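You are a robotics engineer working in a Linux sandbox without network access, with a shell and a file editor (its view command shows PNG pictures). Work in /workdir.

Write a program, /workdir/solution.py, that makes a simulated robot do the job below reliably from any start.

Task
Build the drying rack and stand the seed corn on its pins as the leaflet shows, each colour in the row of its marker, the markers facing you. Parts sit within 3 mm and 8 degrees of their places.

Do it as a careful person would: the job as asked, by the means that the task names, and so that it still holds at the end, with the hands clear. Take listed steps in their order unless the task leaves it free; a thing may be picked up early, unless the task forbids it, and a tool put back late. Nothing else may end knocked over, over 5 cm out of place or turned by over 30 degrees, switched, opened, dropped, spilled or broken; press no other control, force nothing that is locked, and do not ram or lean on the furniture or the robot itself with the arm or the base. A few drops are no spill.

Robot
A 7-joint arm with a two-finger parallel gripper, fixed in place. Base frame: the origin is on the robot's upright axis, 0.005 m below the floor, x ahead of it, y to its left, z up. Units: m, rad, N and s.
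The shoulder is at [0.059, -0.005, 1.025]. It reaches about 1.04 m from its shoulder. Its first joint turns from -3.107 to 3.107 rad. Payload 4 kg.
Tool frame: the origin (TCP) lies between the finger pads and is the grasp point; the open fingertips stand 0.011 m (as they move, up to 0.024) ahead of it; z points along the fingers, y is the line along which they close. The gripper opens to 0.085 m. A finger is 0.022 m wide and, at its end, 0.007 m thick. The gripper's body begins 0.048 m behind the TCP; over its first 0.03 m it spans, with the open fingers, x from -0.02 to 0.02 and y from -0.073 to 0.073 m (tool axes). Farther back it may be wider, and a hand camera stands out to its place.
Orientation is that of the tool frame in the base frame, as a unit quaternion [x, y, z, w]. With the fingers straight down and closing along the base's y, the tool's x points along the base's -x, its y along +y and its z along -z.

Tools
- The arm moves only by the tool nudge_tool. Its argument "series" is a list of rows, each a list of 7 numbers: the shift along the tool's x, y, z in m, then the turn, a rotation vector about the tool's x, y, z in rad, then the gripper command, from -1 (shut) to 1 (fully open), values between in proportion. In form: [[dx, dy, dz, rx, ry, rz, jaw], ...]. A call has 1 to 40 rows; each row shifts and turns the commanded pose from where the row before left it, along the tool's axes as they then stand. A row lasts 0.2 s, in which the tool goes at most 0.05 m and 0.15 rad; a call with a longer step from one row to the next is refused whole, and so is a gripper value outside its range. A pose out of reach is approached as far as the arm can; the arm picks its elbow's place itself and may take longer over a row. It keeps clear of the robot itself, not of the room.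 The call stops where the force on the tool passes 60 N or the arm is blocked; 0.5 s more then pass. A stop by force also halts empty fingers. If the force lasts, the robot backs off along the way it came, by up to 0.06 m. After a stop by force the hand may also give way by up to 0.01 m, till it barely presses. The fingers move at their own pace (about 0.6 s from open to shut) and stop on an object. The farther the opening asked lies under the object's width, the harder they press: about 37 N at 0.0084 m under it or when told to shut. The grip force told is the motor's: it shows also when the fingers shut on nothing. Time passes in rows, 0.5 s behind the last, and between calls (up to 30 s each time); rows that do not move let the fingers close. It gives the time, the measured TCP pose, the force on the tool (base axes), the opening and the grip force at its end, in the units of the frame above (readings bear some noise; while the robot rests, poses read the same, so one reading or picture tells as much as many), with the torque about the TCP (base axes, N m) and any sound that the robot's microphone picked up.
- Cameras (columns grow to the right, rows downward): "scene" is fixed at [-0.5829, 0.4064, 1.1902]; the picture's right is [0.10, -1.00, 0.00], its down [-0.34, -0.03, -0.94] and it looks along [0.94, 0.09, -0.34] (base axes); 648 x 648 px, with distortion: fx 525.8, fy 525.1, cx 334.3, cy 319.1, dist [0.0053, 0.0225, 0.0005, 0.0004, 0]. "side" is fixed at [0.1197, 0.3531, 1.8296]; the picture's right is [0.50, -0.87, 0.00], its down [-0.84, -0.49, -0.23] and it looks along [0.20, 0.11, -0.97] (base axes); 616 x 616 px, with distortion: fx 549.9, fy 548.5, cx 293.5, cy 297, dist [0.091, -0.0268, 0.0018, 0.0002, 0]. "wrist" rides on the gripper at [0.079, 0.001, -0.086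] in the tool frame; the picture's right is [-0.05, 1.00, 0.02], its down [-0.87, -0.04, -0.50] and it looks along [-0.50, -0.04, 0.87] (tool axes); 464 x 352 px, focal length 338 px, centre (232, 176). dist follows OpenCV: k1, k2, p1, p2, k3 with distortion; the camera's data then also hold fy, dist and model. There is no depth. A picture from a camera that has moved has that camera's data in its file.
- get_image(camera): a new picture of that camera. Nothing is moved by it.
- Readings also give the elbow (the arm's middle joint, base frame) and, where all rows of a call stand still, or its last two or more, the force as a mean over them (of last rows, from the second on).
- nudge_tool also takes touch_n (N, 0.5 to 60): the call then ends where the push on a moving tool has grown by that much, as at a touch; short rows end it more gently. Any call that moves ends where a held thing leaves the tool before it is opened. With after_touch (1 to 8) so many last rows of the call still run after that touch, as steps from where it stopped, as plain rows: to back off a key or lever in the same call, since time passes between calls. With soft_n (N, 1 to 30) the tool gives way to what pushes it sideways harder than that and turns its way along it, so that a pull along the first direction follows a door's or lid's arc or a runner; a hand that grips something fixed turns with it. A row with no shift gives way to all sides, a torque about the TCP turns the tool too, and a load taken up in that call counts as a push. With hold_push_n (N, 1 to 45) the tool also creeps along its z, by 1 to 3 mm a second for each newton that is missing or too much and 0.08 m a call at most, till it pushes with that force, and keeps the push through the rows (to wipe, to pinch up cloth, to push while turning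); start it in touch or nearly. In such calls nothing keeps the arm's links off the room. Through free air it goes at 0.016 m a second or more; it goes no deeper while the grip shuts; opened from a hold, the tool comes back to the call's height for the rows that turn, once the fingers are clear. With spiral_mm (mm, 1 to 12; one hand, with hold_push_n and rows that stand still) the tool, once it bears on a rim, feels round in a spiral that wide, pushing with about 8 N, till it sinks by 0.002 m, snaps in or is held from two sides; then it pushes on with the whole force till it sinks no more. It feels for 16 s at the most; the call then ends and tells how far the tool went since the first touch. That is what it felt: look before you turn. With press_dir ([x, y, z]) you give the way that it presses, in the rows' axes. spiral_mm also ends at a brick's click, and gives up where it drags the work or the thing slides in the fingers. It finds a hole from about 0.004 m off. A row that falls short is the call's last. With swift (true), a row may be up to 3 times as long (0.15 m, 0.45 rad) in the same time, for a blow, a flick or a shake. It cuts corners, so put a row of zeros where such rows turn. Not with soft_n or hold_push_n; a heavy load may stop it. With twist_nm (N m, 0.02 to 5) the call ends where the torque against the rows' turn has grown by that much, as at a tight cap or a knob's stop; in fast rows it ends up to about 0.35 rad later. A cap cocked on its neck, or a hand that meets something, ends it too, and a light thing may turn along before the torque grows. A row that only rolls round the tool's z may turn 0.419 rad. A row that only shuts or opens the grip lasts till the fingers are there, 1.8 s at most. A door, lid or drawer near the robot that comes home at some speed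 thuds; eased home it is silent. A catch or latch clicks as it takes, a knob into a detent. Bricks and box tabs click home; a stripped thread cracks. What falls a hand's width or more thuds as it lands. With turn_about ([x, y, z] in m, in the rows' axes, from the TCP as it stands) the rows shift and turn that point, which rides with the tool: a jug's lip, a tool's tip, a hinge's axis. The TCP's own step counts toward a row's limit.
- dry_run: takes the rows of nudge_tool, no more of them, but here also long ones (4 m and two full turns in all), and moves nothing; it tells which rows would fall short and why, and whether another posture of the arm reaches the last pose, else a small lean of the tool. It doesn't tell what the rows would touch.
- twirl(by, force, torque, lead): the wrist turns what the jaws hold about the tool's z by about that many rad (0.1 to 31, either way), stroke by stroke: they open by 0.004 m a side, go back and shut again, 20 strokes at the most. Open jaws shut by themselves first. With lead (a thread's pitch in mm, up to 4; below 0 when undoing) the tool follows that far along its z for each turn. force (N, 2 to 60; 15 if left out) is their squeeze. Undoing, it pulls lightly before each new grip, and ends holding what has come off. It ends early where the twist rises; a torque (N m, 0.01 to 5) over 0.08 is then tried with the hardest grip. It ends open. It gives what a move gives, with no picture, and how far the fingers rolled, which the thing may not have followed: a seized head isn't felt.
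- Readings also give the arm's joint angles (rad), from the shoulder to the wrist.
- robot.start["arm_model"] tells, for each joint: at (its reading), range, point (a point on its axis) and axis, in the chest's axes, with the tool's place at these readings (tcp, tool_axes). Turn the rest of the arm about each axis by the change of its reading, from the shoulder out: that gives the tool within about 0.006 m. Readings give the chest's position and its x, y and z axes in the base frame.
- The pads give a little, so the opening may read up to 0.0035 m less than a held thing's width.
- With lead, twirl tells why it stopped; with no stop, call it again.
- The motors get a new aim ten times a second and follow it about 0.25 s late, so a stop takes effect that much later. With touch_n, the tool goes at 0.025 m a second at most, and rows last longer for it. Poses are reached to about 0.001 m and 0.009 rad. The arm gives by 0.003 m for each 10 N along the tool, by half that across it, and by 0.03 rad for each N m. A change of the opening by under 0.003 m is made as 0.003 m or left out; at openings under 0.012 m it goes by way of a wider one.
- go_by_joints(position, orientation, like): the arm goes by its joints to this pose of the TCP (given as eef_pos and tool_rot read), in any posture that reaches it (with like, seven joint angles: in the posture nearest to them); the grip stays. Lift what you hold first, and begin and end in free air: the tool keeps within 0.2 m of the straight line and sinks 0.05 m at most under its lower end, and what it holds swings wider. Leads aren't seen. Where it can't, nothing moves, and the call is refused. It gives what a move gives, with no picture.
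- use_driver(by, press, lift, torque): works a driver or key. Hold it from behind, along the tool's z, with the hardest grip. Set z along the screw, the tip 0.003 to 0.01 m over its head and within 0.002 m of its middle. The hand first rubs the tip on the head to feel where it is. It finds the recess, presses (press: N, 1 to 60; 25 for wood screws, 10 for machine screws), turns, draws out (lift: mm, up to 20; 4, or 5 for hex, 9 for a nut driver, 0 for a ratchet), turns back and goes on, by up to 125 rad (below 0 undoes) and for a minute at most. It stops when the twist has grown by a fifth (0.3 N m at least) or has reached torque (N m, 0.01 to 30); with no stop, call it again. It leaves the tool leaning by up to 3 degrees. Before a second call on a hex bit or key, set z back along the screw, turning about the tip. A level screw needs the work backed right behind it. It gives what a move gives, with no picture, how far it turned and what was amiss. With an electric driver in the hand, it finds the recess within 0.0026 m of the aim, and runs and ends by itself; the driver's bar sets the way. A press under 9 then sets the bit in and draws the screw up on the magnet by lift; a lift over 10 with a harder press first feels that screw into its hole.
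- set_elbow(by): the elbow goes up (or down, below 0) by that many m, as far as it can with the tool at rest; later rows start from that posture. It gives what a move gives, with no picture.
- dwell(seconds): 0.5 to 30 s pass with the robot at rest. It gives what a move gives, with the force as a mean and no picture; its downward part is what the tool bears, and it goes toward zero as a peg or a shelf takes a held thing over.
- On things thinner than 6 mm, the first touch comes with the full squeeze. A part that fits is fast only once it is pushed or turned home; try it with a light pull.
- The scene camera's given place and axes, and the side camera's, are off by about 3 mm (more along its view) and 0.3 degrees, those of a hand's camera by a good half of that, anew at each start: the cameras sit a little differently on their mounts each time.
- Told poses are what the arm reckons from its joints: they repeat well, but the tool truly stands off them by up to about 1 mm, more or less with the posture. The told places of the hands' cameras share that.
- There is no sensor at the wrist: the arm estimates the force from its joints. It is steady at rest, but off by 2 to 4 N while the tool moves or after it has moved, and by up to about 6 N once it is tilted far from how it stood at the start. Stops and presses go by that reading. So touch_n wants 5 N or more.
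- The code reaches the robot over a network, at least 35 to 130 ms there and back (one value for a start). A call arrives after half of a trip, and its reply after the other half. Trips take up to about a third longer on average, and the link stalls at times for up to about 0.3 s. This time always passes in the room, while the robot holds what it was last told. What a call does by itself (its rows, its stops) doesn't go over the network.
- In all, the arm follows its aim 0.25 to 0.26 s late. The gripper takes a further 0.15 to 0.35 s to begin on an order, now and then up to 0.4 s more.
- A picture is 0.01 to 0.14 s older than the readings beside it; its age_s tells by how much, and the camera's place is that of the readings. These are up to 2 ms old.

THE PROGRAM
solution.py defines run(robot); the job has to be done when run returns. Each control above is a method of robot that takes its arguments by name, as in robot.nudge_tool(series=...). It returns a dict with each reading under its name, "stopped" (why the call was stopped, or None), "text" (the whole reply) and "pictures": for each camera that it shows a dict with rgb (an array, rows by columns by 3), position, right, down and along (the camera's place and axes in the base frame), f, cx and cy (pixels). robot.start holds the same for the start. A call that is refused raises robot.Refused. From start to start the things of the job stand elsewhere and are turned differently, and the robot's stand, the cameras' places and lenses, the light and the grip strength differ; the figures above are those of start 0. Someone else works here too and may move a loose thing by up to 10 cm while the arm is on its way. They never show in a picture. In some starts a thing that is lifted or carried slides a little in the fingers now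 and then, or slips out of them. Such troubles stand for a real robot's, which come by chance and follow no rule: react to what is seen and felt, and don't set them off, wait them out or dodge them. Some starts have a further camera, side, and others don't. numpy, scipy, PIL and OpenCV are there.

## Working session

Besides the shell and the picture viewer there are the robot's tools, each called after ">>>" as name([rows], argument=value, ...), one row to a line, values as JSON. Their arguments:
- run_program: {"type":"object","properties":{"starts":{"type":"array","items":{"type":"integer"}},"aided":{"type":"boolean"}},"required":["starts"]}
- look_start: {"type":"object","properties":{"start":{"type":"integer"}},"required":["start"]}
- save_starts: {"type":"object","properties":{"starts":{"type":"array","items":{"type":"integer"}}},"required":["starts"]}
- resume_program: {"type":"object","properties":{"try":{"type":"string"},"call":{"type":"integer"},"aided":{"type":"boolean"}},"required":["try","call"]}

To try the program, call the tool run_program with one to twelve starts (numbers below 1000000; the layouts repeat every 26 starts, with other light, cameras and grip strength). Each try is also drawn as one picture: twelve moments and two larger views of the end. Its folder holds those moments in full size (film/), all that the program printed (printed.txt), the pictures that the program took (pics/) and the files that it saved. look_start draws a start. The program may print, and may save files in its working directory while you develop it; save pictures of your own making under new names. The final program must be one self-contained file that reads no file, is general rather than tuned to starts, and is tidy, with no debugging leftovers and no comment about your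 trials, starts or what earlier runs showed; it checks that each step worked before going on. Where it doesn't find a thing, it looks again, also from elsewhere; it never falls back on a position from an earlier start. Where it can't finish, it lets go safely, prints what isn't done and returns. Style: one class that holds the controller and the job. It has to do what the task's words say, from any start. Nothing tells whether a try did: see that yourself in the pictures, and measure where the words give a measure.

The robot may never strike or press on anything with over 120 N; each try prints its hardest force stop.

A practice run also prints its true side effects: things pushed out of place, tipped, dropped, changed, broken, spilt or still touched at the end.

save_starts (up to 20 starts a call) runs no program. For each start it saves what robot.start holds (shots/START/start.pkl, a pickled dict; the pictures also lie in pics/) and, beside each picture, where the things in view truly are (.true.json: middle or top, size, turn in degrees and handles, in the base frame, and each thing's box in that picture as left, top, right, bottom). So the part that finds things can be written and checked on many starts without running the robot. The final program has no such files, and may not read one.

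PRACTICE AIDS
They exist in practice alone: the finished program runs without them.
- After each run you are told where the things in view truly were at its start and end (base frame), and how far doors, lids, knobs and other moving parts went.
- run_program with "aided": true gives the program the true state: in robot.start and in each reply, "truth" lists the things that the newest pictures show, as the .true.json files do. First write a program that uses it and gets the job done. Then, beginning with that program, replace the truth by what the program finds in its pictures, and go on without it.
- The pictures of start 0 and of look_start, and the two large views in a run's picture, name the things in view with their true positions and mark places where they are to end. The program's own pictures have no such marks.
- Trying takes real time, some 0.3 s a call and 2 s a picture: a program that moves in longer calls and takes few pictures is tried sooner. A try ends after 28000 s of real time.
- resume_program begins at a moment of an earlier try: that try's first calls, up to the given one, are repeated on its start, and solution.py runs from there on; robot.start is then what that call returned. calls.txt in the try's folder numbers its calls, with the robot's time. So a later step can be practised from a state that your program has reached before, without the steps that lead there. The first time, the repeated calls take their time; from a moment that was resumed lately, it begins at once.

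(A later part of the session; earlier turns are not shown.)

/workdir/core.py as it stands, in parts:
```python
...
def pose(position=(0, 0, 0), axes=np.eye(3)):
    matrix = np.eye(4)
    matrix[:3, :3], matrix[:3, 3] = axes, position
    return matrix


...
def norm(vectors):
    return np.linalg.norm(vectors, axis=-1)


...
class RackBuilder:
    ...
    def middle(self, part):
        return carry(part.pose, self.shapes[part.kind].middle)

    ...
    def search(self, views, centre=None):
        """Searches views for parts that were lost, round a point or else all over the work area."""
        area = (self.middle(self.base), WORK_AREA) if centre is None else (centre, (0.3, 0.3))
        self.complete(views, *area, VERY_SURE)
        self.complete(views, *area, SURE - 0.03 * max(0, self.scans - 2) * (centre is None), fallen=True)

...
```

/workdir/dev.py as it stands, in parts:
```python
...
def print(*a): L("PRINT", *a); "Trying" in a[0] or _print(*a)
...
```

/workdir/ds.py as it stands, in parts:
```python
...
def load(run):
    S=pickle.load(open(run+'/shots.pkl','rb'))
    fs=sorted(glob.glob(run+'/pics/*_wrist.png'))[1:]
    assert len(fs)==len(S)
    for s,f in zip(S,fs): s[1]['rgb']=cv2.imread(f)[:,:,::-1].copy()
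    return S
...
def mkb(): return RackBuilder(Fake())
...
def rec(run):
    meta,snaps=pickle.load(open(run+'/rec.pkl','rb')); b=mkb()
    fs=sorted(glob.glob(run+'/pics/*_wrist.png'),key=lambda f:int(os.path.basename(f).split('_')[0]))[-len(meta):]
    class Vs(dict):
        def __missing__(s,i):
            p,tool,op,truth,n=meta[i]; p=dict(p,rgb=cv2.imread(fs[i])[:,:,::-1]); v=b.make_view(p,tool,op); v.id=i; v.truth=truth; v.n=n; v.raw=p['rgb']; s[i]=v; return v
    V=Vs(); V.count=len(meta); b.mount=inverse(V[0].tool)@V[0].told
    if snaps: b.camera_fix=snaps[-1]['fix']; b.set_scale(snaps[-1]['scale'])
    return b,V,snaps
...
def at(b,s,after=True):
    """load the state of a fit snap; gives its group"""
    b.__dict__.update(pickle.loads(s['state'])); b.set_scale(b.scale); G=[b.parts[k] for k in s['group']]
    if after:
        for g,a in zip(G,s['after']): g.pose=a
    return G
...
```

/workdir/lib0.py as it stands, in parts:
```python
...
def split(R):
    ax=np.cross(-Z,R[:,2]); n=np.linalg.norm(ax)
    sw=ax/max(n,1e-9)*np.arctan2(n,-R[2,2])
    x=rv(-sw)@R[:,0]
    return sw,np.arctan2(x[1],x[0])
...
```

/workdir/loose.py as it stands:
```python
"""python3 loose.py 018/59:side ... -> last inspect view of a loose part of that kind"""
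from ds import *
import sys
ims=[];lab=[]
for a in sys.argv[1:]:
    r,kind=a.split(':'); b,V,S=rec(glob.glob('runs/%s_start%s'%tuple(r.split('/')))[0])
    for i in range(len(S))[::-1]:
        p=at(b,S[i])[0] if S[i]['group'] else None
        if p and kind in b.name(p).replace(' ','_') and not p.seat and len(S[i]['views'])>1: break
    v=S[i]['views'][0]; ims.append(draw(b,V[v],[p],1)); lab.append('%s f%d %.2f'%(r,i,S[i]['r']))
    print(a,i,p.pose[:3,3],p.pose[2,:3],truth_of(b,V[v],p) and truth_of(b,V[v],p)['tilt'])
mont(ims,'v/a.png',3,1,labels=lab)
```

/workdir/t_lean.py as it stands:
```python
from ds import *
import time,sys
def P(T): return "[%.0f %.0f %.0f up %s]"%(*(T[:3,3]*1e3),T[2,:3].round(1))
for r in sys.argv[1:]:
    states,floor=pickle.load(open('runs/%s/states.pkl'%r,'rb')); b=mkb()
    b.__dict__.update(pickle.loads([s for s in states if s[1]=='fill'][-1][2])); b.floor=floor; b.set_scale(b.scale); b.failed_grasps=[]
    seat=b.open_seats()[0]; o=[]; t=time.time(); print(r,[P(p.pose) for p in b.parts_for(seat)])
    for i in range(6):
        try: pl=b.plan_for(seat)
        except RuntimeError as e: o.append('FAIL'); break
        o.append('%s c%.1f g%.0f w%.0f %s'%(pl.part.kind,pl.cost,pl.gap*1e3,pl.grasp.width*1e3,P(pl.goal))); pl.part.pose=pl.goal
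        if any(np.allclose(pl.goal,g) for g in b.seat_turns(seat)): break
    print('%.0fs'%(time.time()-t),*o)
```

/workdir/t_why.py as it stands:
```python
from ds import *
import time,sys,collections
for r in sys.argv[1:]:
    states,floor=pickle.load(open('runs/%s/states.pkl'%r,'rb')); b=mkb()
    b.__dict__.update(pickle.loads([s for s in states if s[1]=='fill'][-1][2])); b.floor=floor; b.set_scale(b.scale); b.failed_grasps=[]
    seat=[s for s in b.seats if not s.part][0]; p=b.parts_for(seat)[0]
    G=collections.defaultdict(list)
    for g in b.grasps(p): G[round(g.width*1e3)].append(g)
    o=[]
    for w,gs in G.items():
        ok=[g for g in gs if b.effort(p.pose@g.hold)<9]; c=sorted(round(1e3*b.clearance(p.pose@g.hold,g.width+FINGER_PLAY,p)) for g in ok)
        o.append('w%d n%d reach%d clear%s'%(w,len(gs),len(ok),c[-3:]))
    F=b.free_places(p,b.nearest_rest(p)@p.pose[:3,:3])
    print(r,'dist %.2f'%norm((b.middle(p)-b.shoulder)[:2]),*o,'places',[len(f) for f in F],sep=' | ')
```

```bash
cd /workdir && for s in 59 67; do echo "#### $s"; grep -A400 -m1 "=== FILL 0" runs/018_start$s/log.txt | grep -E "FILL|pick |held|hold f|lower|seat |PRINT|>>" | cut -c1-185 | sed -n 1,$([ $s = 59 ] && echo 22 || echo 44)p; done
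```

```text
#### 59
114 190s === FILL 0 side try 1 s#10
122 201s pick s#11 side [339.6 611.4 747.6 | yaw -162.45 tilt 0.16] sure 0.77 cost 1.0 gap 4/21 lean 0/0 strain 0.3/0.0 [ 5.  0. 54.]
131 220s   held w 10.0 26.6
134 226s   hold f#559 v48 0.90 0.91 0.89 foot [ 0.2 -0.1 -0.7] rot 0.3 TRUE[-0.5  0.6 -1.2] t0 -> TRUE[-0.5  0.5 -2. ] t0
137 232s   lower short 6.7 xy [-1.1 -0.2] F [0.0, 1.0, 0.5] JAM
139 235s   lower short 7.7 xy [1.2 1.1] F [-0.1, 0.7, -0.6] JAM
141 239s   lower short 6.6 xy [ 0.3 -0.6] F [-0.2, 1.2, 0.8] JAM
149 251s   seat side NOT SEATED [-9.4 -0.3 6.0 | yaw -0.06 tilt 3.09] f#564 v50 0.84
149 251s === FILL 0 side try 2 s#12
156 259s   seat side NOT SEATED [-10.1 -0.2 5.7 | yaw -0.19 tilt 3.52] f#582 v53 0.80
162 266s pick s#13 side [556.9 188.5 755.3 | yaw 51.92 tilt 0.26] sure 0.66 cost 0.0 gap 23/21 lean 0/0 strain 0.0/0.0 [ 5.  0. 54.]
171 281s   held w 10.0 26.1
174 284s   hold f#600 v58 0.73 0.77 0.89 foot [-1.  -0.1 -3.4] rot 0.8 TRUE[3.6 0.  2.2] t3 -> TRUE[ 3.2  0.1 -1.3] t3
177 289s   lower short 4.2 xy [0.3 0.3] F [-0.6, 1.5, -0.4] JAM
179 293s   lower short 1.4 xy [-0.9 -1.4] F [-2.4, 0.3, -1.0] 
187 305s   seat side NOT SEATED [3.4 -1.0 0.2 | yaw 0.29 tilt 0.53] f#605 v60 0.84
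187 305s === FILL 0 side try 3 s#14
194 312s   f#621 check_seat side v63 0.81 d [-0.2  0.1 -5.1] [ 0.1 -0.2  0.2] TRUE[-0.4  0.8 -0.6] t0
194 312s   seat side ok [0.3 -0.2 0.4 | yaw -0.01 tilt 0.14] f#621 v63 0.81
194 312s === FILL 1 side try 1 s#15
201 323s pick s#16 side [325.9 652.3 746.1 | yaw -162.44 tilt 0.12] sure 0.77 cost 0.2 gap 40/19 lean 10/10 strain 0.2/0.0 [ 8.  0. 54.]
210 341s   held w 10.0 26.9
#### 67
145 221s === FILL 0 side try 1 s#11
153 232s pick s#12 side [-62.3 671.3 739.5 | yaw -122.23 tilt 0.10] sure 0.76 cost 1.1 gap 4/16 lean 0/0 strain 0.3/0.0 [40.  0. 70.]
162 251s   held w 9.5 21.6
165 258s   hold f#565 v64 0.81 0.88 0.89 foot [-0.1 -0.   0.2] rot 0.1 TRUE[ 0.1  0.3 -0.1] t0 -> TRUE[-0.1  0.3  0.1] t0
168 264s   lower short 7.7 xy [0.5 0.1] F [0.6, -0.2, 2.0] JAM
170 266s   lower short 9.2 xy [0.6 0.6] F [-0.9, -1.1, 3.2] JAM
172 271s   lower short 2.3 xy [0.3 0.1] F [-0.9, -1.5, 3.4] 
180 282s   seat side NOT SEATED [-9.5 -0.3 3.2 | yaw 0.10 tilt 3.68] f#570 v66 0.87
180 282s === FILL 0 side try 2 s#13
187 289s   seat side NOT SEATED [-9.6 -0.1 4.4 | yaw 0.21 tilt 3.59] f#588 v69 0.81
193 296s pick s#14 side [373.8 364.4 746.7 | yaw 58.89 tilt 0.27] sure 0.67 cost 0.3 gap 22/17 lean 0/0 strain 0.0/0.0 [40.  0. 70.]
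202 310s   held w 9.5 22.2
205 312s   hold f#606 v74 0.52 0.73 0.87 foot [-7.8  0.2 -5.1] rot 3.1 TRUE[ 4.  -0.2  1.6] t3 -> TRUE[-1.5 -0.2 -3.6] t3
208 317s   lower short 5.2 xy [ 0.5 -0.1] F [1.0, -3.4, 1.3] JAM
210 320s   lower short 6.4 xy [0.2 1.2] F [-1.3, -1.8, 1.8] JAM
212 325s   lower short -1.3 xy [0.2 0.2] F [-0.8, -2.0, 2.2] 
220 337s   f#611 check_seat side v76 0.86 d [-0.5 -0.3  4.2] [-2.5  0.8 -0.4] TRUE[ 0.2 -0.4 -0.4] t4
220 337s   seat side NOT SEATED [-8.2 -0.2 3.6 | yaw -0.11 tilt 3.39] f#611 v76 0.86
220 337s === FILL 0 side try 3 s#15
227 346s   seat side NOT SEATED [-7.5 -0.1 4.9 | yaw 0.26 tilt 3.47] f#629 v79 0.81
233 352s pick s#16 side [375.7 366.6 746.6 | yaw 59.13 tilt 0.27] sure 0.69 cost 0.3 gap 22/17 lean 0/0 strain 0.0/0.0 [40.  0. 70.]
242 366s   held w 9.5 21.5
245 369s   hold f#647 v84 0.49 0.73 0.89 foot [-7.6 -0.  -4.6] rot 3.1 TRUE[ 3.9 -0.1  1.6] t3 -> TRUE[-1.4 -0.2 -3. ] t3
248 374s   lower short 5.5 xy [ 0.  -0.4] F [-0.7, -0.3, 1.5] JAM
250 377s   lower short 6.8 xy [-0.3  0.9] F [-0.9, -2.9, 2.8] JAM
252 381s   lower short -0.7 xy [0.4 0.5] F [0.3, -1.2, 2.6] 
260 392s   seat side NOT SEATED [-8.2 -0.2 3.1 | yaw -0.11 tilt 3.14] f#652 v86 0.85
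260 392s === FILL 0 side try 4 s#17
267 401s   seat side NOT SEATED [-7.6 -0.2 4.8 | yaw 0.11 tilt 3.33] f#670 v89 0.81
273 408s pick s#18 side [375.8 367.1 747.0 | yaw 59.10 tilt 0.28] sure 0.70 cost 0.3 gap 22/17 lean 0/0 strain 0.0/0.0 [40.  0. 70.]
282 422s   held w 9.5 21.7
285 424s   hold f#688 v94 0.54 0.61 0.64 foot [-0.4 -0.1 -0.3] rot 0.5  -> 
288 428s   lower short 31.6 xy [ 0.5 -0.3] F [0.8, -0.5, 3.3] JAM
290 431s   lower short 32.0 xy [-0.5 -0.7] F [0.7, -2.7, 0.1] JAM
292 434s   lower short 31.9 xy [0.5 1.8] F [1.1, -0.3, 3.9] JAM
294 436s   hold f#692 v95 0.55 0.59 0.66 foot [-3.7  0.1 -8. ] rot 0.3  -> TRUE[-3.7 -0.  23.6] t0
297 440s   lower short 30.3 xy [ 0.1 -1.2] F [-0.9, -0.8, 2.8] JAM
299 442s   lower short 30.7 xy [ 0.  -0.1] F [-1.6, -0.3, 0.6] JAM
301 446s   lower short 30.3 xy [-0.3  0.6] F [0.0, -1.5, 1.4] JAM
303 447s   hold f#696 v96 0.67 0.67 0.71 foot [ 0.8 -0.  -0.1] rot 0.9 TRUE[-6.4  0.1 25.3] t4 -> TRUE[-6.3  0.1 25.1] t4
306 451s   lower short 30.9 xy [ 0.8 -1.2] F [1.3, 1.0, 1.9] JAM
308 454s   lower short 31.5 xy [-0.7 -0.5] F [0.0, -0.5, 0.0] JAM
310 458s   lower short 30.7 xy [-0.7  0.8] F [-0.2, -2.3, 0.7] JAM
312 460s   hold f#700 v97 0.54 0.71 0.77 foot [ 11.4  -2.5 -25.3] rot 11.5 TRUE[-5.7  2.  25.4] t4 -> TRUE[-2.5  1.1 -0.8] t4
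```

```bash
cd /workdir; export OMP_NUM_THREADS=1; cat t_wood.py; cat > t_side2.py <<'E'
from ds import *
import re,sys
for r in sorted(glob.glob('runs/01[2-9]_*')+glob.glob('runs/0[2-9]*')):
    if len(sys.argv)>1 and not any(a in r for a in sys.argv[1:]): continue
    try: meta,S=pickle.load(open(r+'/rec.pkl','rb'))
    except Exception: continue
    b=mkb(); txt=open(r+'/log.txt').read()
    for seg in txt.split('=== FILL')[1:]:
        if not re.match(r' \d side try 1 ',seg) or 'DROP' in seg or 'slipped' in seg: continue
        h=re.search(r'hold f#(\d+) v(\d+)',seg); pk=re.search(r'lean (\S+) strain \S+ (\[.*\])',seg); sh=re.findall(r'lower short (\S+) xy',seg); g=re.search(r'held w \S+ (\S+)',seg); st=re.search(r'seat side (.*?) f#',seg)
        if not h or not sh: continue
        s=S[int(h[1])+3]; at(b,s); p=b.held; T=meta[int(h[2])][3]
        def err(q):
            t=min([t for t in T if q.kind in t['name']],key=lambda t:norm(t['centre']-b.middle(q)),default=None)
            return (t['centre']-b.middle(q))@b.base.pose[:3,:3]*1e3 if t else np.full(3,np.nan)
        print(r[5:].replace('_start','/'),seg[1],'grip',g[1],pk[1],pk[2],'side',err(p).round(1),'base',err(b.base).round(1),sh,st and st[1][:30])
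E
python3 t_side2.py
```

```text
import glob,re,sys,numpy as np
n=0
for r in sorted(sum([glob.glob('runs/%s_*'%a) for a in sys.argv[1:]],[])):
    L=open(r+'/log.txt').read().split('\n')
    for i,l in enumerate(L):
        if ' pick s#' in l: pk=l
        if '  hold f#' in l:
            if 'ear' in pk or 'marker' in pk: continue
            n+=1
            foot=np.array(re.search(r'foot \[(.*?)\]',l).group(1).split(),float); rot=float(re.search(r'rot (\S+)',l).group(1))
            T=re.findall(r'TRUE\[(.*?)\] t(\d+)',l)
            e=np.array(T[0][0].split(),float) if T else np.zeros(3); t=int(T[0][1]) if T else 0
            if np.linalg.norm(foot)>2.5 or rot>1.5 or np.linalg.norm(e[:2])>2.2 or abs(e[2])>3 or 2<t<80 or 'JAM' in L[i+1]:
                print(r[5:8],r[-2:],re.search(r'(side|rail)',pk).group(0),re.search(r'lean \S+',pk).group(0),pk[pk.rindex('['):].replace('  ',' '),re.sub(r' +',' ',l.split('hold')[1]),'|',' '.join(L[i+1].split()[3:5]))
print(n)
012/26 0 grip 37.6 10/10 [60. -0. 70.] side [-0.  -0.1  0.7] base [-0.   0.7  0.1] ['-0.3'] NOT SEATED [0.3 -0.2 -0.8 | ya
012/26 1 grip 38.1 20/20 [63. -0. 70.] side [-0.7  0.4  0.9] base [-1.  -0.2  0.6] ['0.0'] NOT SEATED [-0.1 0.1 0.2 | yaw
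012/28 0 grip 28.9 0/0 [ 5.  0. 52.] side [-0.3 -0.4 -0.8] base [-0.5 -0.   0.5] ['6.6', '6.8', '3.3'] ok [-0.3 -0.0 0.6 | yaw 0.24 t
012/28 1 grip 28.5 10/10 [ 7.  0. 52.] side [ 0.5 -0.5 -0.7] base [-0.2  0.3  0.6] ['4.3', '4.0', '-1.0'] ok [-0.6 0.1 0.4 | yaw -0.24 t
012/33 0 grip 20.6 0/0 [ 5.  0. 54.] side [-0.1  0.8  0.7] base [-0.   0.1  0.3] ['4.4', '5.4', '0.7'] ok [-0.5 -0.5 -0.3 | yaw 0.14 
012/33 1 grip 21.4 10/10 [ 8.  0. 54.] side [-0.1  0.1  0.7] base [-0.1  0.8  0.6] ['0.6'] ok [-0.4 -0.3 0.7 | yaw -0.07 
012/36 0 grip 30.8 0/0 [57.  0. 69.] side [-0.4  0.1  1.5] base [-0.4 -0.3  2.1] ['0.5'] ok [-0.2 -0.5 -1.7 | yaw -0.22
012/36 1 grip 30.7 10/10 [42.  0. 69.] side [0.4 0.6 1.3] base [ 0.4 -0.1  1.8] ['-0.2'] ok [-0.1 0.2 -0.8 | yaw 0.05 t
012/38 0 grip 34.2 0/0 [58.  0. 70.] side [0.1 0.7 0.1] base [0.8 0.9 1.4] ['0.7'] ok [-0.4 -0.4 0.1 | yaw 0.03 t
012/38 1 grip 34.0 20/20 [10.  0. 52.] side [-0.5 -0.3 -0.2] base [0.5 1.4 1.6] ['6.9', '1.1'] ok [0.3 0.1 0.7 | yaw 0.16 til
012/39 0 grip 36.0 10/10 [ 2.  0. 52.] side [-0.1  0.5 -1.5] base [ 0.1  0.4 -0.8] ['0.5'] ok [0.2 -0.5 -0.7 | yaw 0.05 t
012/39 1 grip 35.6 0/0 [ 5.  0. 52.] side [ 0.2 -0.1  0. ] base [ 0.5 -0.2 -0.9] ['6.4', '8.3', '7.7', '-0.8'] ok [-0.5 0.4 -0.7 | yaw 0.18 t
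012/43 0 grip 26.9 0/0 [39.  0. 68.] side [ 0.3  0.  -0.4] base [-0.3  0.6 -0.7] ['0.6'] ok [-0.3 -0.6 -1.0 | yaw 0.02 
012/43 1 grip 26.8 10/10 [ 7.  0. 51.] side [-0.1 -0.3  0. ] base [ 0.2  1.3 -0.3] ['3.8', '0.4'] ok [0.1 0.1 0.5 | yaw 0.30 til
012/48 0 grip 27.3 0/0 [41.  0. 71.] side [-0.4  0.2  0.8] base [-0.1 -0.1  0. ] ['-0.2'] ok [0.1 -0.0 -0.3 | yaw -0.11 
012/48 1 grip 28.3 0/0 [ 5.  0. 53.] side [ 0.1  0.1 -0.4] base [ 0.3 -0.2  0.1] ['-0.6'] ok [0.1 0.8 -2.5 | yaw 0.11 ti
012/49 0 grip 39.0 0/0 [57.  0. 70.] side [ 0.6 -0.5 -1.2] base [0.2 0.3 0.1] ['0.5'] ok [-0.6 -0.1 0.5 | yaw -0.07 
012/49 1 grip 38.5 10/10 [43.  0. 70.] side [ 0.7  0.8 -0.6] base [-0.2  0.5  0.3] ['1.2'] ok [-0.5 -0.4 0.8 | yaw 0.02 t
012/50 0 grip 23.2 10/10 [ 2.  0. 52.] side [0.1 0.2 0.6] base [-0.  -0.2  0.8] ['0.8'] ok [0.1 -0.4 -0.8 | yaw -0.08 
012/50 1 grip 22.8 0/0 [ 5.  0. 52.] side [ 0.2 -0.6  1.4] base [ 0.2 -0.4  0.6] ['-0.7'] ok [0.1 1.1 -2.1 | yaw -0.10 t
012/51 0 grip 43.0 0/0 [39.  0. 69.] side [-0.1  0.8  0.7] base [-0.2 -0.4 -0.5] ['0.1'] ok [-0.3 -0.5 -1.7 | yaw -0.32
012/51 1 grip 42.9 0/0 [ 5.  0. 52.] side [-0.1  0.3  0.5] base [ 0.9 -0.  -0.5] ['-0.2'] ok [0.0 0.4 -0.9 | yaw -0.22 t
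014/39 0 grip 36.3 10/10 [ 2.  0. 52.] side [-0.1  0.2  0.6] base [-0.4  0.1 -1. ] ['3.2', '3.0', '-2.1'] ok [-0.3 -0.6 -1.1 | yaw 0.13 
014/39 1 grip 36.2 0/0 [ 5.  0. 52.] side [ 0.4 -0.4  0.1] base [ 0.6 -0.4 -0.9] ['-0.6'] ok [-0.5 0.1 -0.8 | yaw -0.06 
014/43 0 grip 27.0 0/0 [39.  0. 68.] side [ 0.   0.7 -0.5] base [ 0.2  0.5 -0.2] ['1.1'] ok [-0.6 -0.1 -0.6 | yaw 0.13 
014/43 1 grip 26.9 10/10 [ 7.  0. 51.] side [-0.2  0.1 -0. ] base [0.2 1.5 0.2] ['0.8'] ok [-0.5 0.5 -0.2 | yaw 0.33 t
014/48 0 grip 27.9 0/0 [41.  0. 71.] side [ 0.1 -0.  -0.2] base [-0.3  0.1  0.2] ['0.1'] ok [-0.1 -0.4 0.1 | yaw 0.02 t
014/48 1 grip 27.6 0/0 [ 5.  0. 53.] side [ 0.1 -0.7  0.9] base [ 0.7 -0.2  0.5] ['6.4', '-0.3'] ok [-0.0 0.3 -0.6 | yaw 0.31 t
014/51 0 grip 42.5 0/0 [39.  0. 69.] side [-0.3  0.2  0.3] base [ 0.1 -0.7 -0.1] ['7.7', '9.4', '2.4'] NOT SEATED [-8.4 -0.3 4.0 | ya
014/51 1 grip 42.5 0/0 [ 5.  0. 52.] side [-0.   0.3  0.8] base [ 0.3  1.4 -0. ] ['-0.7'] ok [0.2 0.5 -0.2 | yaw -0.14 t
015/52 0 grip 43.0 10/10 [60. -0. 70.] side [ 0.1 -1.4 -0.6] base [0.1 0.6 0.7] ['1.7'] NOT SEATED [0.1 -0.6 -0.2 | ya
015/53 0 grip 22.6 10/10 [ 2.  0. 53.] side [-0.3  0.4  2. ] base [0.3 1.  0.9] ['-0.7'] ok [0.5 -0.9 -1.8 | yaw -0.33 
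015/54 0 grip 43.5 0/0 [ 5.  0. 52.] side [-0.7  0.7  1.1] base [-0.4  0.9  1.5] ['7.9', '9.3', '8.7', '6.8', '0.7'] NOT SEATED [5.2 0.2 2.0 | yaw 
015/54 1 grip 43.6 10/10 [ 7.  0. 52.] side [-0.8 -0.4  1.7] base [-0.3  1.   1.3] ['-0.2'] ok [0.2 0.2 1.5 | yaw -0.28 ti
015/55 0 grip 39.9 0/0 [41.  0. 71.] side [0.9 1.1 1.5] base [0.2 1.5 0.8] ['6.4', '9.5', '1.6'] NOT SEATED [-7.8 -0.8 2.9 | ya
015/55 1 grip 40.1 10/10 [ 7.  0. 54.] side [0.3 0.8 2. ] base [0.7 0.9 1.1] ['-0.3'] ok [-0.8 -1.0 -2.3 | yaw -0.18
015/56 0 grip 36.5 10/10 [ 2.  0. 53.] side [-1.  -0.7  1.4] base [ 0.9 -0.2  1.5] ['1.1'] ok [0.4 -0.8 0.7 | yaw -0.02 t
015/56 1 grip 36.8 0/0 [ 5.  0. 53.] side [ 0.2 -0.3  1.1] base [0.5 0.2 2.5] ['7.8', '6.1', '2.9'] ok [-0.1 -0.2 2.5 | yaw 0.58 t
015/57 0 grip 27.7 10/10 [41.  0. 68.] side [ 0.4 -0.5 -1.1] base [ 0.4 -0.5 -0.4] ['0.8'] ok [0.3 -0.9 -2.0 | yaw -0.17 
015/57 1 grip 27.6 20/20 [10.  0. 51.] side [ 0.4  0.7 -0.8] base [ 0.9  1.3 -0.1] ['4.2', '0.6'] ok [1.0 -0.1 -0.5 | yaw -0.86 
015/58 0 grip 22.0 10/10 [ 2.  0. 52.] side [-0.4 -0.5  0. ] base [-1.  -0.4  0. ] ['-0.3'] NOT SEATED [0.2 -1.0 -3.4 | ya
015/58 1 grip 21.6 0/0 [ 5.  0. 52.] side [ 0.3 -0.3  0.4] base [ 0.1 -0.9  0.1] ['6.2', '4.5', '-1.1'] NOT SEATED [-0.4 -2.5 -3.5 | y
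015/61 0 grip 32.2 10/10 [ 2.  0. 54.] side [ 0.5 -0.4 -0.4] base [-0.2 -0.2 -0. ] ['1.2'] ok [-0.1 -0.0 0.3 | yaw -0.14 
015/61 1 grip 32.4 10/10 [ 7.  0. 54.] side [0.2 0.5 0.9] base [ 0.2 -0.1 -0.2] ['7.0', '4.9', '-0.8'] ok [-0.2 -0.4 0.0 | yaw 0.07 t
015/66 0 grip 22.5 10/10 [ 2.  0. 53.] side [0.4 0.2 1.8] base [-0.5  0.6 -0.2] ['-1.6'] ok [0.2 -0.1 -0.8 | yaw -0.26 
015/66 1 grip 22.8 0/0 [ 5.  0. 53.] side [0.3 0.1 0.9] base [-1.1 -0.1 -0.6] ['-1.6'] ok [0.1 -0.0 -0.3 | yaw -0.28 
015/71 0 grip 32.4 10/10 [ 2.  0. 53.] side [0.4 0.4 3.7] base [1.  1.  0.5] ['-3.2'] ok [-0.1 -0.0 -0.0 | yaw -0.05
015/71 1 grip 32.5 0/0 [ 5.  0. 53.] side [0.4 0.7 0.4] base [ 0.9  1.3 -0.3] ['6.5', '7.7', '6.2'] ok [-0.2 0.1 0.5 | yaw -0.08 t
018/59 0 grip 26.6 0/0 [ 5.  0. 54.] side [0.5 0.5 2. ] base [-0.1  1.7 -0.2] ['6.7', '7.7', '6.6'] NOT SEATED [-9.4 -0.3 6.0 | yaTraceback (most recent call last):
  File "/workdir/t_side2.py", line 16, in <module>
    print(r[5:].replace('_start','/'),seg[1],'grip',g[1],pk[1],pk[2],'side',err(p).round(1),'base',err(b.base).round(1),sh,st and st[1][:30])
                                                                            ~~~^^^
  File "/workdir/t_side2.py", line 14, in err
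    t=min([t for t in T if q.kind in t['name']],key=lambda t:norm(t['centre']-b.middle(q)),default=None)
                           ^^^^^^
AttributeError: 'NoneType' object has no attribute 'kind'
```

```bash
cd /workdir && grep -A900 -m1 "=== FILL 4" runs/018_start62/log.txt | grep -E "FILL|pick |PRINT|DROP|hunt" | cut -c1-150 | sed -n 1,20p; grep -A900 -m1 "=== FILL 6" runs/018_start62/log.txt | grep -E "FILL|pick |PRINT|DROP|hunt|hold" | cut -c1-170 | sed -n 1,18p; echo; grep -A900 -m1 "=== FILL 2 rail try 2" runs/018_start63/log.txt | grep -E "FILL|pick |PRINT|DROP|lower|seat |hold" | cut -c1-150 | sed -n 1,16p; grep -B3 -A1 "NOT SEATED" runs/018_start67/log.txt | grep "marker NOT" | cut -c1-150
```

```text
268 487s === FILL 4 rail try 1 s#24
276 501s pick s#25 rail [108.1 701.2 751.9 | yaw 36.89 tilt 90.02] sure 0.84 cost 24.4 gap 9/9 lean 10/10 strain 0.0/0.1 [-3. 19.  8.]
294 536s === FILL 4 rail try 2 s#26
301 551s pick s#27 rail [237.9 358.2 744.5 | yaw 133.58 tilt 90.03] sure 0.86 cost 24.3 gap 9/7 lean 0/0 strain 0.0/0.0 [-0. 17.  8.]
319 587s === FILL 4 rail try 3 s#28
327 602s pick s#29 rail [261.6 388.1 744.6 | yaw -32.83 tilt 89.99] sure 0.88 cost 24.4 gap 9/6 lean 0/0 strain 0.0/0.0 [ 0. 17.  8.]
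345 633s === FILL 4 rail try 4 s#30
353 650s pick s#31 rail [261.6 387.7 744.4 | yaw -35.36 tilt 89.93] sure 0.87 cost 24.2 gap 9/7 lean 0/0 strain 0.0/0.0 [ 0. 17.  8.]
371 682s === FILL 4 rail try 5 s#32
378 698s pick s#33 rail [263.6 385.9 744.2 | yaw -40.79 tilt 89.91] sure 0.87 cost 24.1 gap 9/8 lean 0/0 strain 0.0/0.0 [ 0. 18.  8.]
383 713s PRINT Trying again: the rail is no longer where it was.
397 733s hunt s#34 rail wood 1 v104-109 ['0.88L'] 
401 746s === FILL 4 rail try 6 s#35
409 761s pick s#36 rail [201.7 404.0 744.3 | yaw -41.13 tilt 89.96] sure 0.86 cost 24.2 gap 9/8 lean 0/0 strain 0.0/0.0 [ 0. 17.  8.]
427 798s === FILL 4 rail try 7 s#37
434 814s pick s#38 rail [235.6 361.1 744.4 | yaw 127.79 tilt 90.05] sure 0.87 cost 24.2 gap 9/7 lean 0/0 strain 0.0/0.0 [-0. 17.  8.]
452 853s === FILL 4 rail try 8 s#39
459 870s pick s#40 rail [264.4 384.3 744.2 | yaw -44.50 tilt 89.92] sure 0.88 cost 24.1 gap 9/8 lean 0/0 strain 0.0/0.0 [ 0. 18.  8.]
477 905s === FILL 4 rail try 9 s#41
484 920s pick s#42 rail [284.1 395.1 744.0 | yaw -29.06 tilt 90.01] sure 0.88 cost 24.1 gap 9/9 lean 0/0 strain 0.0/0.0 [ 0. 18.  8.]
785 1512s === FILL 6 yellow marker try 1 s#65
792 1523s pick s#66 yellow marker [446.0 207.3 743.5 | yaw 126.03 tilt 0.02] sure 0.88 cost 0.5 gap 7/12 lean 10/10 strain 0.0/0.0 [ 3.  0. 55.]
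803 1544s DROP 6 yellow marker 13 27 [402.5 392.9 853.0 | yaw 47.69 tilt 7.98]
803 1544s PRINT Trying again: the yellow marker slipped out of the fingers.
816 1562s hunt s#67 marker yellow 1 v191-196 ['0.74L'] 
820 1572s === FILL 6 yellow marker try 2 s#68
827 1588s pick s#69 yellow marker [368.6 291.1 783.5 | yaw 63.86 tilt 179.98] sure 0.76 cost 24.5 gap 19/40 lean 0/0 strain 0.0/0.0 [-0. -0. -4.]
839 1614s   hold f#1103 v203 0.63 0.66 0.67 foot [-0.1  0.   0.1] rot 0.3 TRUE[ 0.8 -0.6 -0.6] t180 -> TRUE[ 0.6 -0.6 -0.4] t180
845 1624s === FILL 6 yellow marker try 3 s#70
853 1640s pick s#71 yellow marker [76.7 583.1 791.0 | yaw 127.57 tilt 179.98] sure 0.74 cost 23.8 gap 15/16 lean 0/0 strain 0.0/0.0 [-0. -0. 22.]
865 1668s   hold f#1109 v208 0.59 0.61 0.62 foot [-0.2  0.2  1.6] rot 0.2 TRUE[ 0.1  0.1 -0.4] t180 -> TRUE[-0.1  0.3  1.2] t180
871 1678s === FILL 6 yellow marker try 4 s#72
879 1695s pick s#73 yellow marker [75.5 582.1 791.1 | yaw -104.37 tilt 179.97] sure 0.75 cost 23.8 gap 16/16 lean 0/0 strain 0.0/0.0 [-0. -0. 22.]
891 1724s   hold f#1115 v213 0.63 0.64 0.55 foot [ 0.  -0.1  0.8] rot 0.2 TRUE[-1.1 -0.2 -0.8] t180 -> TRUE[-1.  -0.2 -0. ] t180
897 1734s === FILL 6 yellow marker try 5 s#74
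905 1750s pick s#75 yellow marker [75.6 583.1 791.2 | yaw 150.50 tilt 179.99] sure 0.66 cost 23.8 gap 17/16 lean 0/0 strain 0.0/0.0 [-0. -0. 22.]
917 1775s   hold f#1121 v218 0.59 0.61 0.55 foot [0.2 0.  0.1] rot 0.1 TRUE[-0.  -0.1 -0.2] t180 -> TRUE[ 0.1 -0.1 -0.2] t180
923 1785s === FILL 6 yellow marker try 6 s#76

246 414s === FILL 2 rail try 2 s#22
253 424s pick s#23 rail [75.0 685.0 751.2 | yaw 56.47 tilt 0.04] sure 0.87 cost 0.2 gap 9/18 lean 10/10 strain 0.0/0.0 [-3.  0. 27.]
264 442s   hold f#692 v83 0.86 0.87 0.87 foot [-0.  -0.1 -0.4] rot 0.3 TRUE[1.1 1.2 1. ] t0 -> TRUE[1.1 1.1 0.5] t0
267 449s   lower short 6.0 xy [0.3 0.8] F [0.9, 0.1, 0.4] JAM
269 452s   lower short 2.3 xy [ 0.5 -1. ] F [-0.4, -1.3, 0.1] 
277 464s   seat rail NOT SEATED [-0.2 -0.2 3.5 | yaw -179.63 tilt 0.38] f#697 v85 0.91
277 464s === FILL 2 rail try 3 s#24
285 472s   seat rail ok [-0.4 -0.7 1.7 | yaw -179.71 tilt 0.22] f#700 v88 0.92
285 472s === FILL 3 rail try 1 s#25
292 480s pick s#26 rail [126.0 652.8 750.8 | yaw 58.02 tilt 0.02] sure 0.87 cost 2.2 gap 1/30 lean 0/0 strain 0.0/0.0 [ 0.  0. 27.]
303 499s   hold f#706 v93 0.83 0.82 0.83 foot [0.  0.  0.1] rot 0.2 TRUE[ 0.8 -1.   0.5] t0 -> TRUE[ 0.8 -0.9  0.6] t0
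306 506s   lower short 2.0 xy [0.1 0.4] F [-0.8, -1.6, -0.6] 
314 519s   seat rail NOT SEATED [-0.1 -0.1 3.0 | yaw -179.70 tilt 0.45] f#711 v95 0.92
314 519s   seat rail ok [-0.5 0.0 2.4 | yaw 0.05 tilt 0.19] f#712 v95 0.92
314 519s === FILL 2 rail try 4 s#27
322 527s   seat rail ok [-0.3 -0.6 1.3 | yaw -179.78 tilt 0.26] f#715 v98 0.91
799 1290s   seat blue marker NOT SEATED [-0.6 0.3 1.7 | yaw -11.14 tilt 1.08] f#1340 v223 0.49
806 1297s   seat blue marker NOT SEATED [-0.4 0.2 1.5 | yaw -38.05 tilt 0.51] f#1346 v226 0.84
864 1389s   seat blue marker NOT SEATED [-0.9 0.1 0.3 | yaw -168.25 tilt 0.95] f#1377 v240 0.88
871 1397s   seat blue marker NOT SEATED [-0.7 -0.1 0.8 | yaw -168.15 tilt 0.82] f#1384 v243 0.85
```

```bash
cd /workdir && export OMP_NUM_THREADS=1; cat t_spin.py; python3 t_spin.py 015 | cut -c1-400; python3 t_spin.py 018 | cut -c1-400
```

```text
import pickle,sys,glob,numpy as np
np.set_printoptions(precision=1,suppress=True,linewidth=200)
for r in sorted(glob.glob('runs/%s*'%sys.argv[1])):
    meta,snaps=pickle.load(open(r+'/rec.pkl','rb'))
    last={}
    for i,(p,tool,op,truth,n) in enumerate(meta):
        for t in truth or []:
            if 'marker' in t['name'] and t['centre'][2]>0.79 and t['tilt']<5:
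                c=np.array(t['centre'])
                if np.linalg.norm(c-tool[:3,3])<.04 and op<.05: last.pop(t['name'],None); continue
                l=last.get(t['name'])
                if l and np.linalg.norm(c-l[1])<.01:
                    d=(t['yaw']-l[0]+90)%180-90
                    if abs(d)>1.5: print(r[-11:],t['name'][:6],'v%d->v%d'%(l[2],i),'call %d->%d'%(l[3],n),'dyaw %.1f'%d,'dc',(c-l[1])*1e3,'tool-rel',(l[4]-c)*1e3,'op %.0f'%(l[5]*1e3))
                last[t['name']]=(t['yaw'],c,i,n,tool[:3,3],op)
015_start58 blue n v152->v153 call 492->501 dyaw 7.0 dc [0. 0. 0.] tool-rel [-39.4 -36.2  50.4] op 7
015_start58 red na v220->v221 call 764->772 dyaw 7.0 dc [1. 1. 0.] tool-rel [ 79.5  -5.9 120.3] op 45
015_start58 blue n v309->v310 call 1164->1173 dyaw 6.0 dc [1. 1. 0.] tool-rel [ 81.3 -83.3  75.8] op 29
015_start58 blue n v326->v327 call 1233->1242 dyaw 6.0 dc [0. 0. 0.] tool-rel [ 126.2 -125.    79.2] op 29
015_start58 red na v336->v337 call 1271->1280 dyaw 18.0 dc [0. 0. 0.] tool-rel [ 78.8  76.3 123.4] op 7
015_start58 blue n v346->v347 call 1307->1316 dyaw 6.0 dc [1. 1. 0.] tool-rel [-76.1 -76.   26.9] op 7
015_start58 red na v370->v371 call 1406->1415 dyaw 12.0 dc [0. 1. 0.] tool-rel [121.  -52.   98.6] op 28
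018_start67 blue n v221->v222 call 788->797 dyaw -38.0 dc [0. 0. 0.] tool-rel [132.4 -17.  100. ] op 30
018_start67 blue n v238->v239 call 853->862 dyaw 12.0 dc [ 0. -1.  0.] tool-rel [187.9 -49.2  99.2] op 30
```

```bash
cd /workdir && export OMP_NUM_THREADS=1; python3 - <<'E'
import glob,re,numpy as np,collections
D=collections.defaultdict(list)
for r in sorted(glob.glob('runs/01[458]_*')):
    for l in open(r+'/log.txt'):
        m=re.search(r' seat (.*?) ok \[(.*?)\| yaw (\S+) tilt (\S+)\] f#(\d+) v\d+ ([\d.]+)',l)
        if m: D[m[1]].append((float(m[6]),r[5:]+'#'+m[5],abs((float(m[3])+90)%180-90),float(m[4]),*map(float,m[2].split())))
for k in sorted(D):
    s=sorted(D[k]); a=np.array([x[0] for x in s]); e=np.array([x[2:] for x in s]); print(k,len(a),np.percentile(a,[0,2,10,50]).round(2),s[0][1],'p98 yaw,tilt,xyz',np.percentile(abs(e),98,axis=0).round(1))
E
```

```text
blue ear 223 [0.73 0.76 0.81 0.89] 015_start56#983 p98 yaw,tilt,xyz [75.1  0.9  1.7  1.4  2.9]
blue marker 133 [0.79 0.81 0.83 0.87] 015_start56#767 p98 yaw,tilt,xyz [0.9 1.7 2.  1.6 2.4]
rail 247 [0.8  0.83 0.87 0.91] 015_start56#684 p98 yaw,tilt,xyz [0.3 1.8 0.7 0.8 2.2]
red ear 164 [0.73 0.75 0.84 0.9 ] 015_start54#1509 p98 yaw,tilt,xyz [89.8  1.1  1.8  1.4  3. ]
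red marker 178 [0.81 0.81 0.84 0.89] 015_start56#821 p98 yaw,tilt,xyz [1.1 1.4 1.6 1.2 4.1]
side 110 [0.76 0.77 0.78 0.85] 015_start56#563 p98 yaw,tilt,xyz [0.4 0.9 1.2 1.1 2.3]
yellow ear 197 [0.75 0.77 0.79 0.88] 015_start58#1346 p98 yaw,tilt,xyz [75.2  1.9  1.6  1.7  2.7]
yellow marker 172 [0.8  0.81 0.84 0.87] 015_start56#1014 p98 yaw,tilt,xyz [1.  2.3 2.  1.6 3.5]
```

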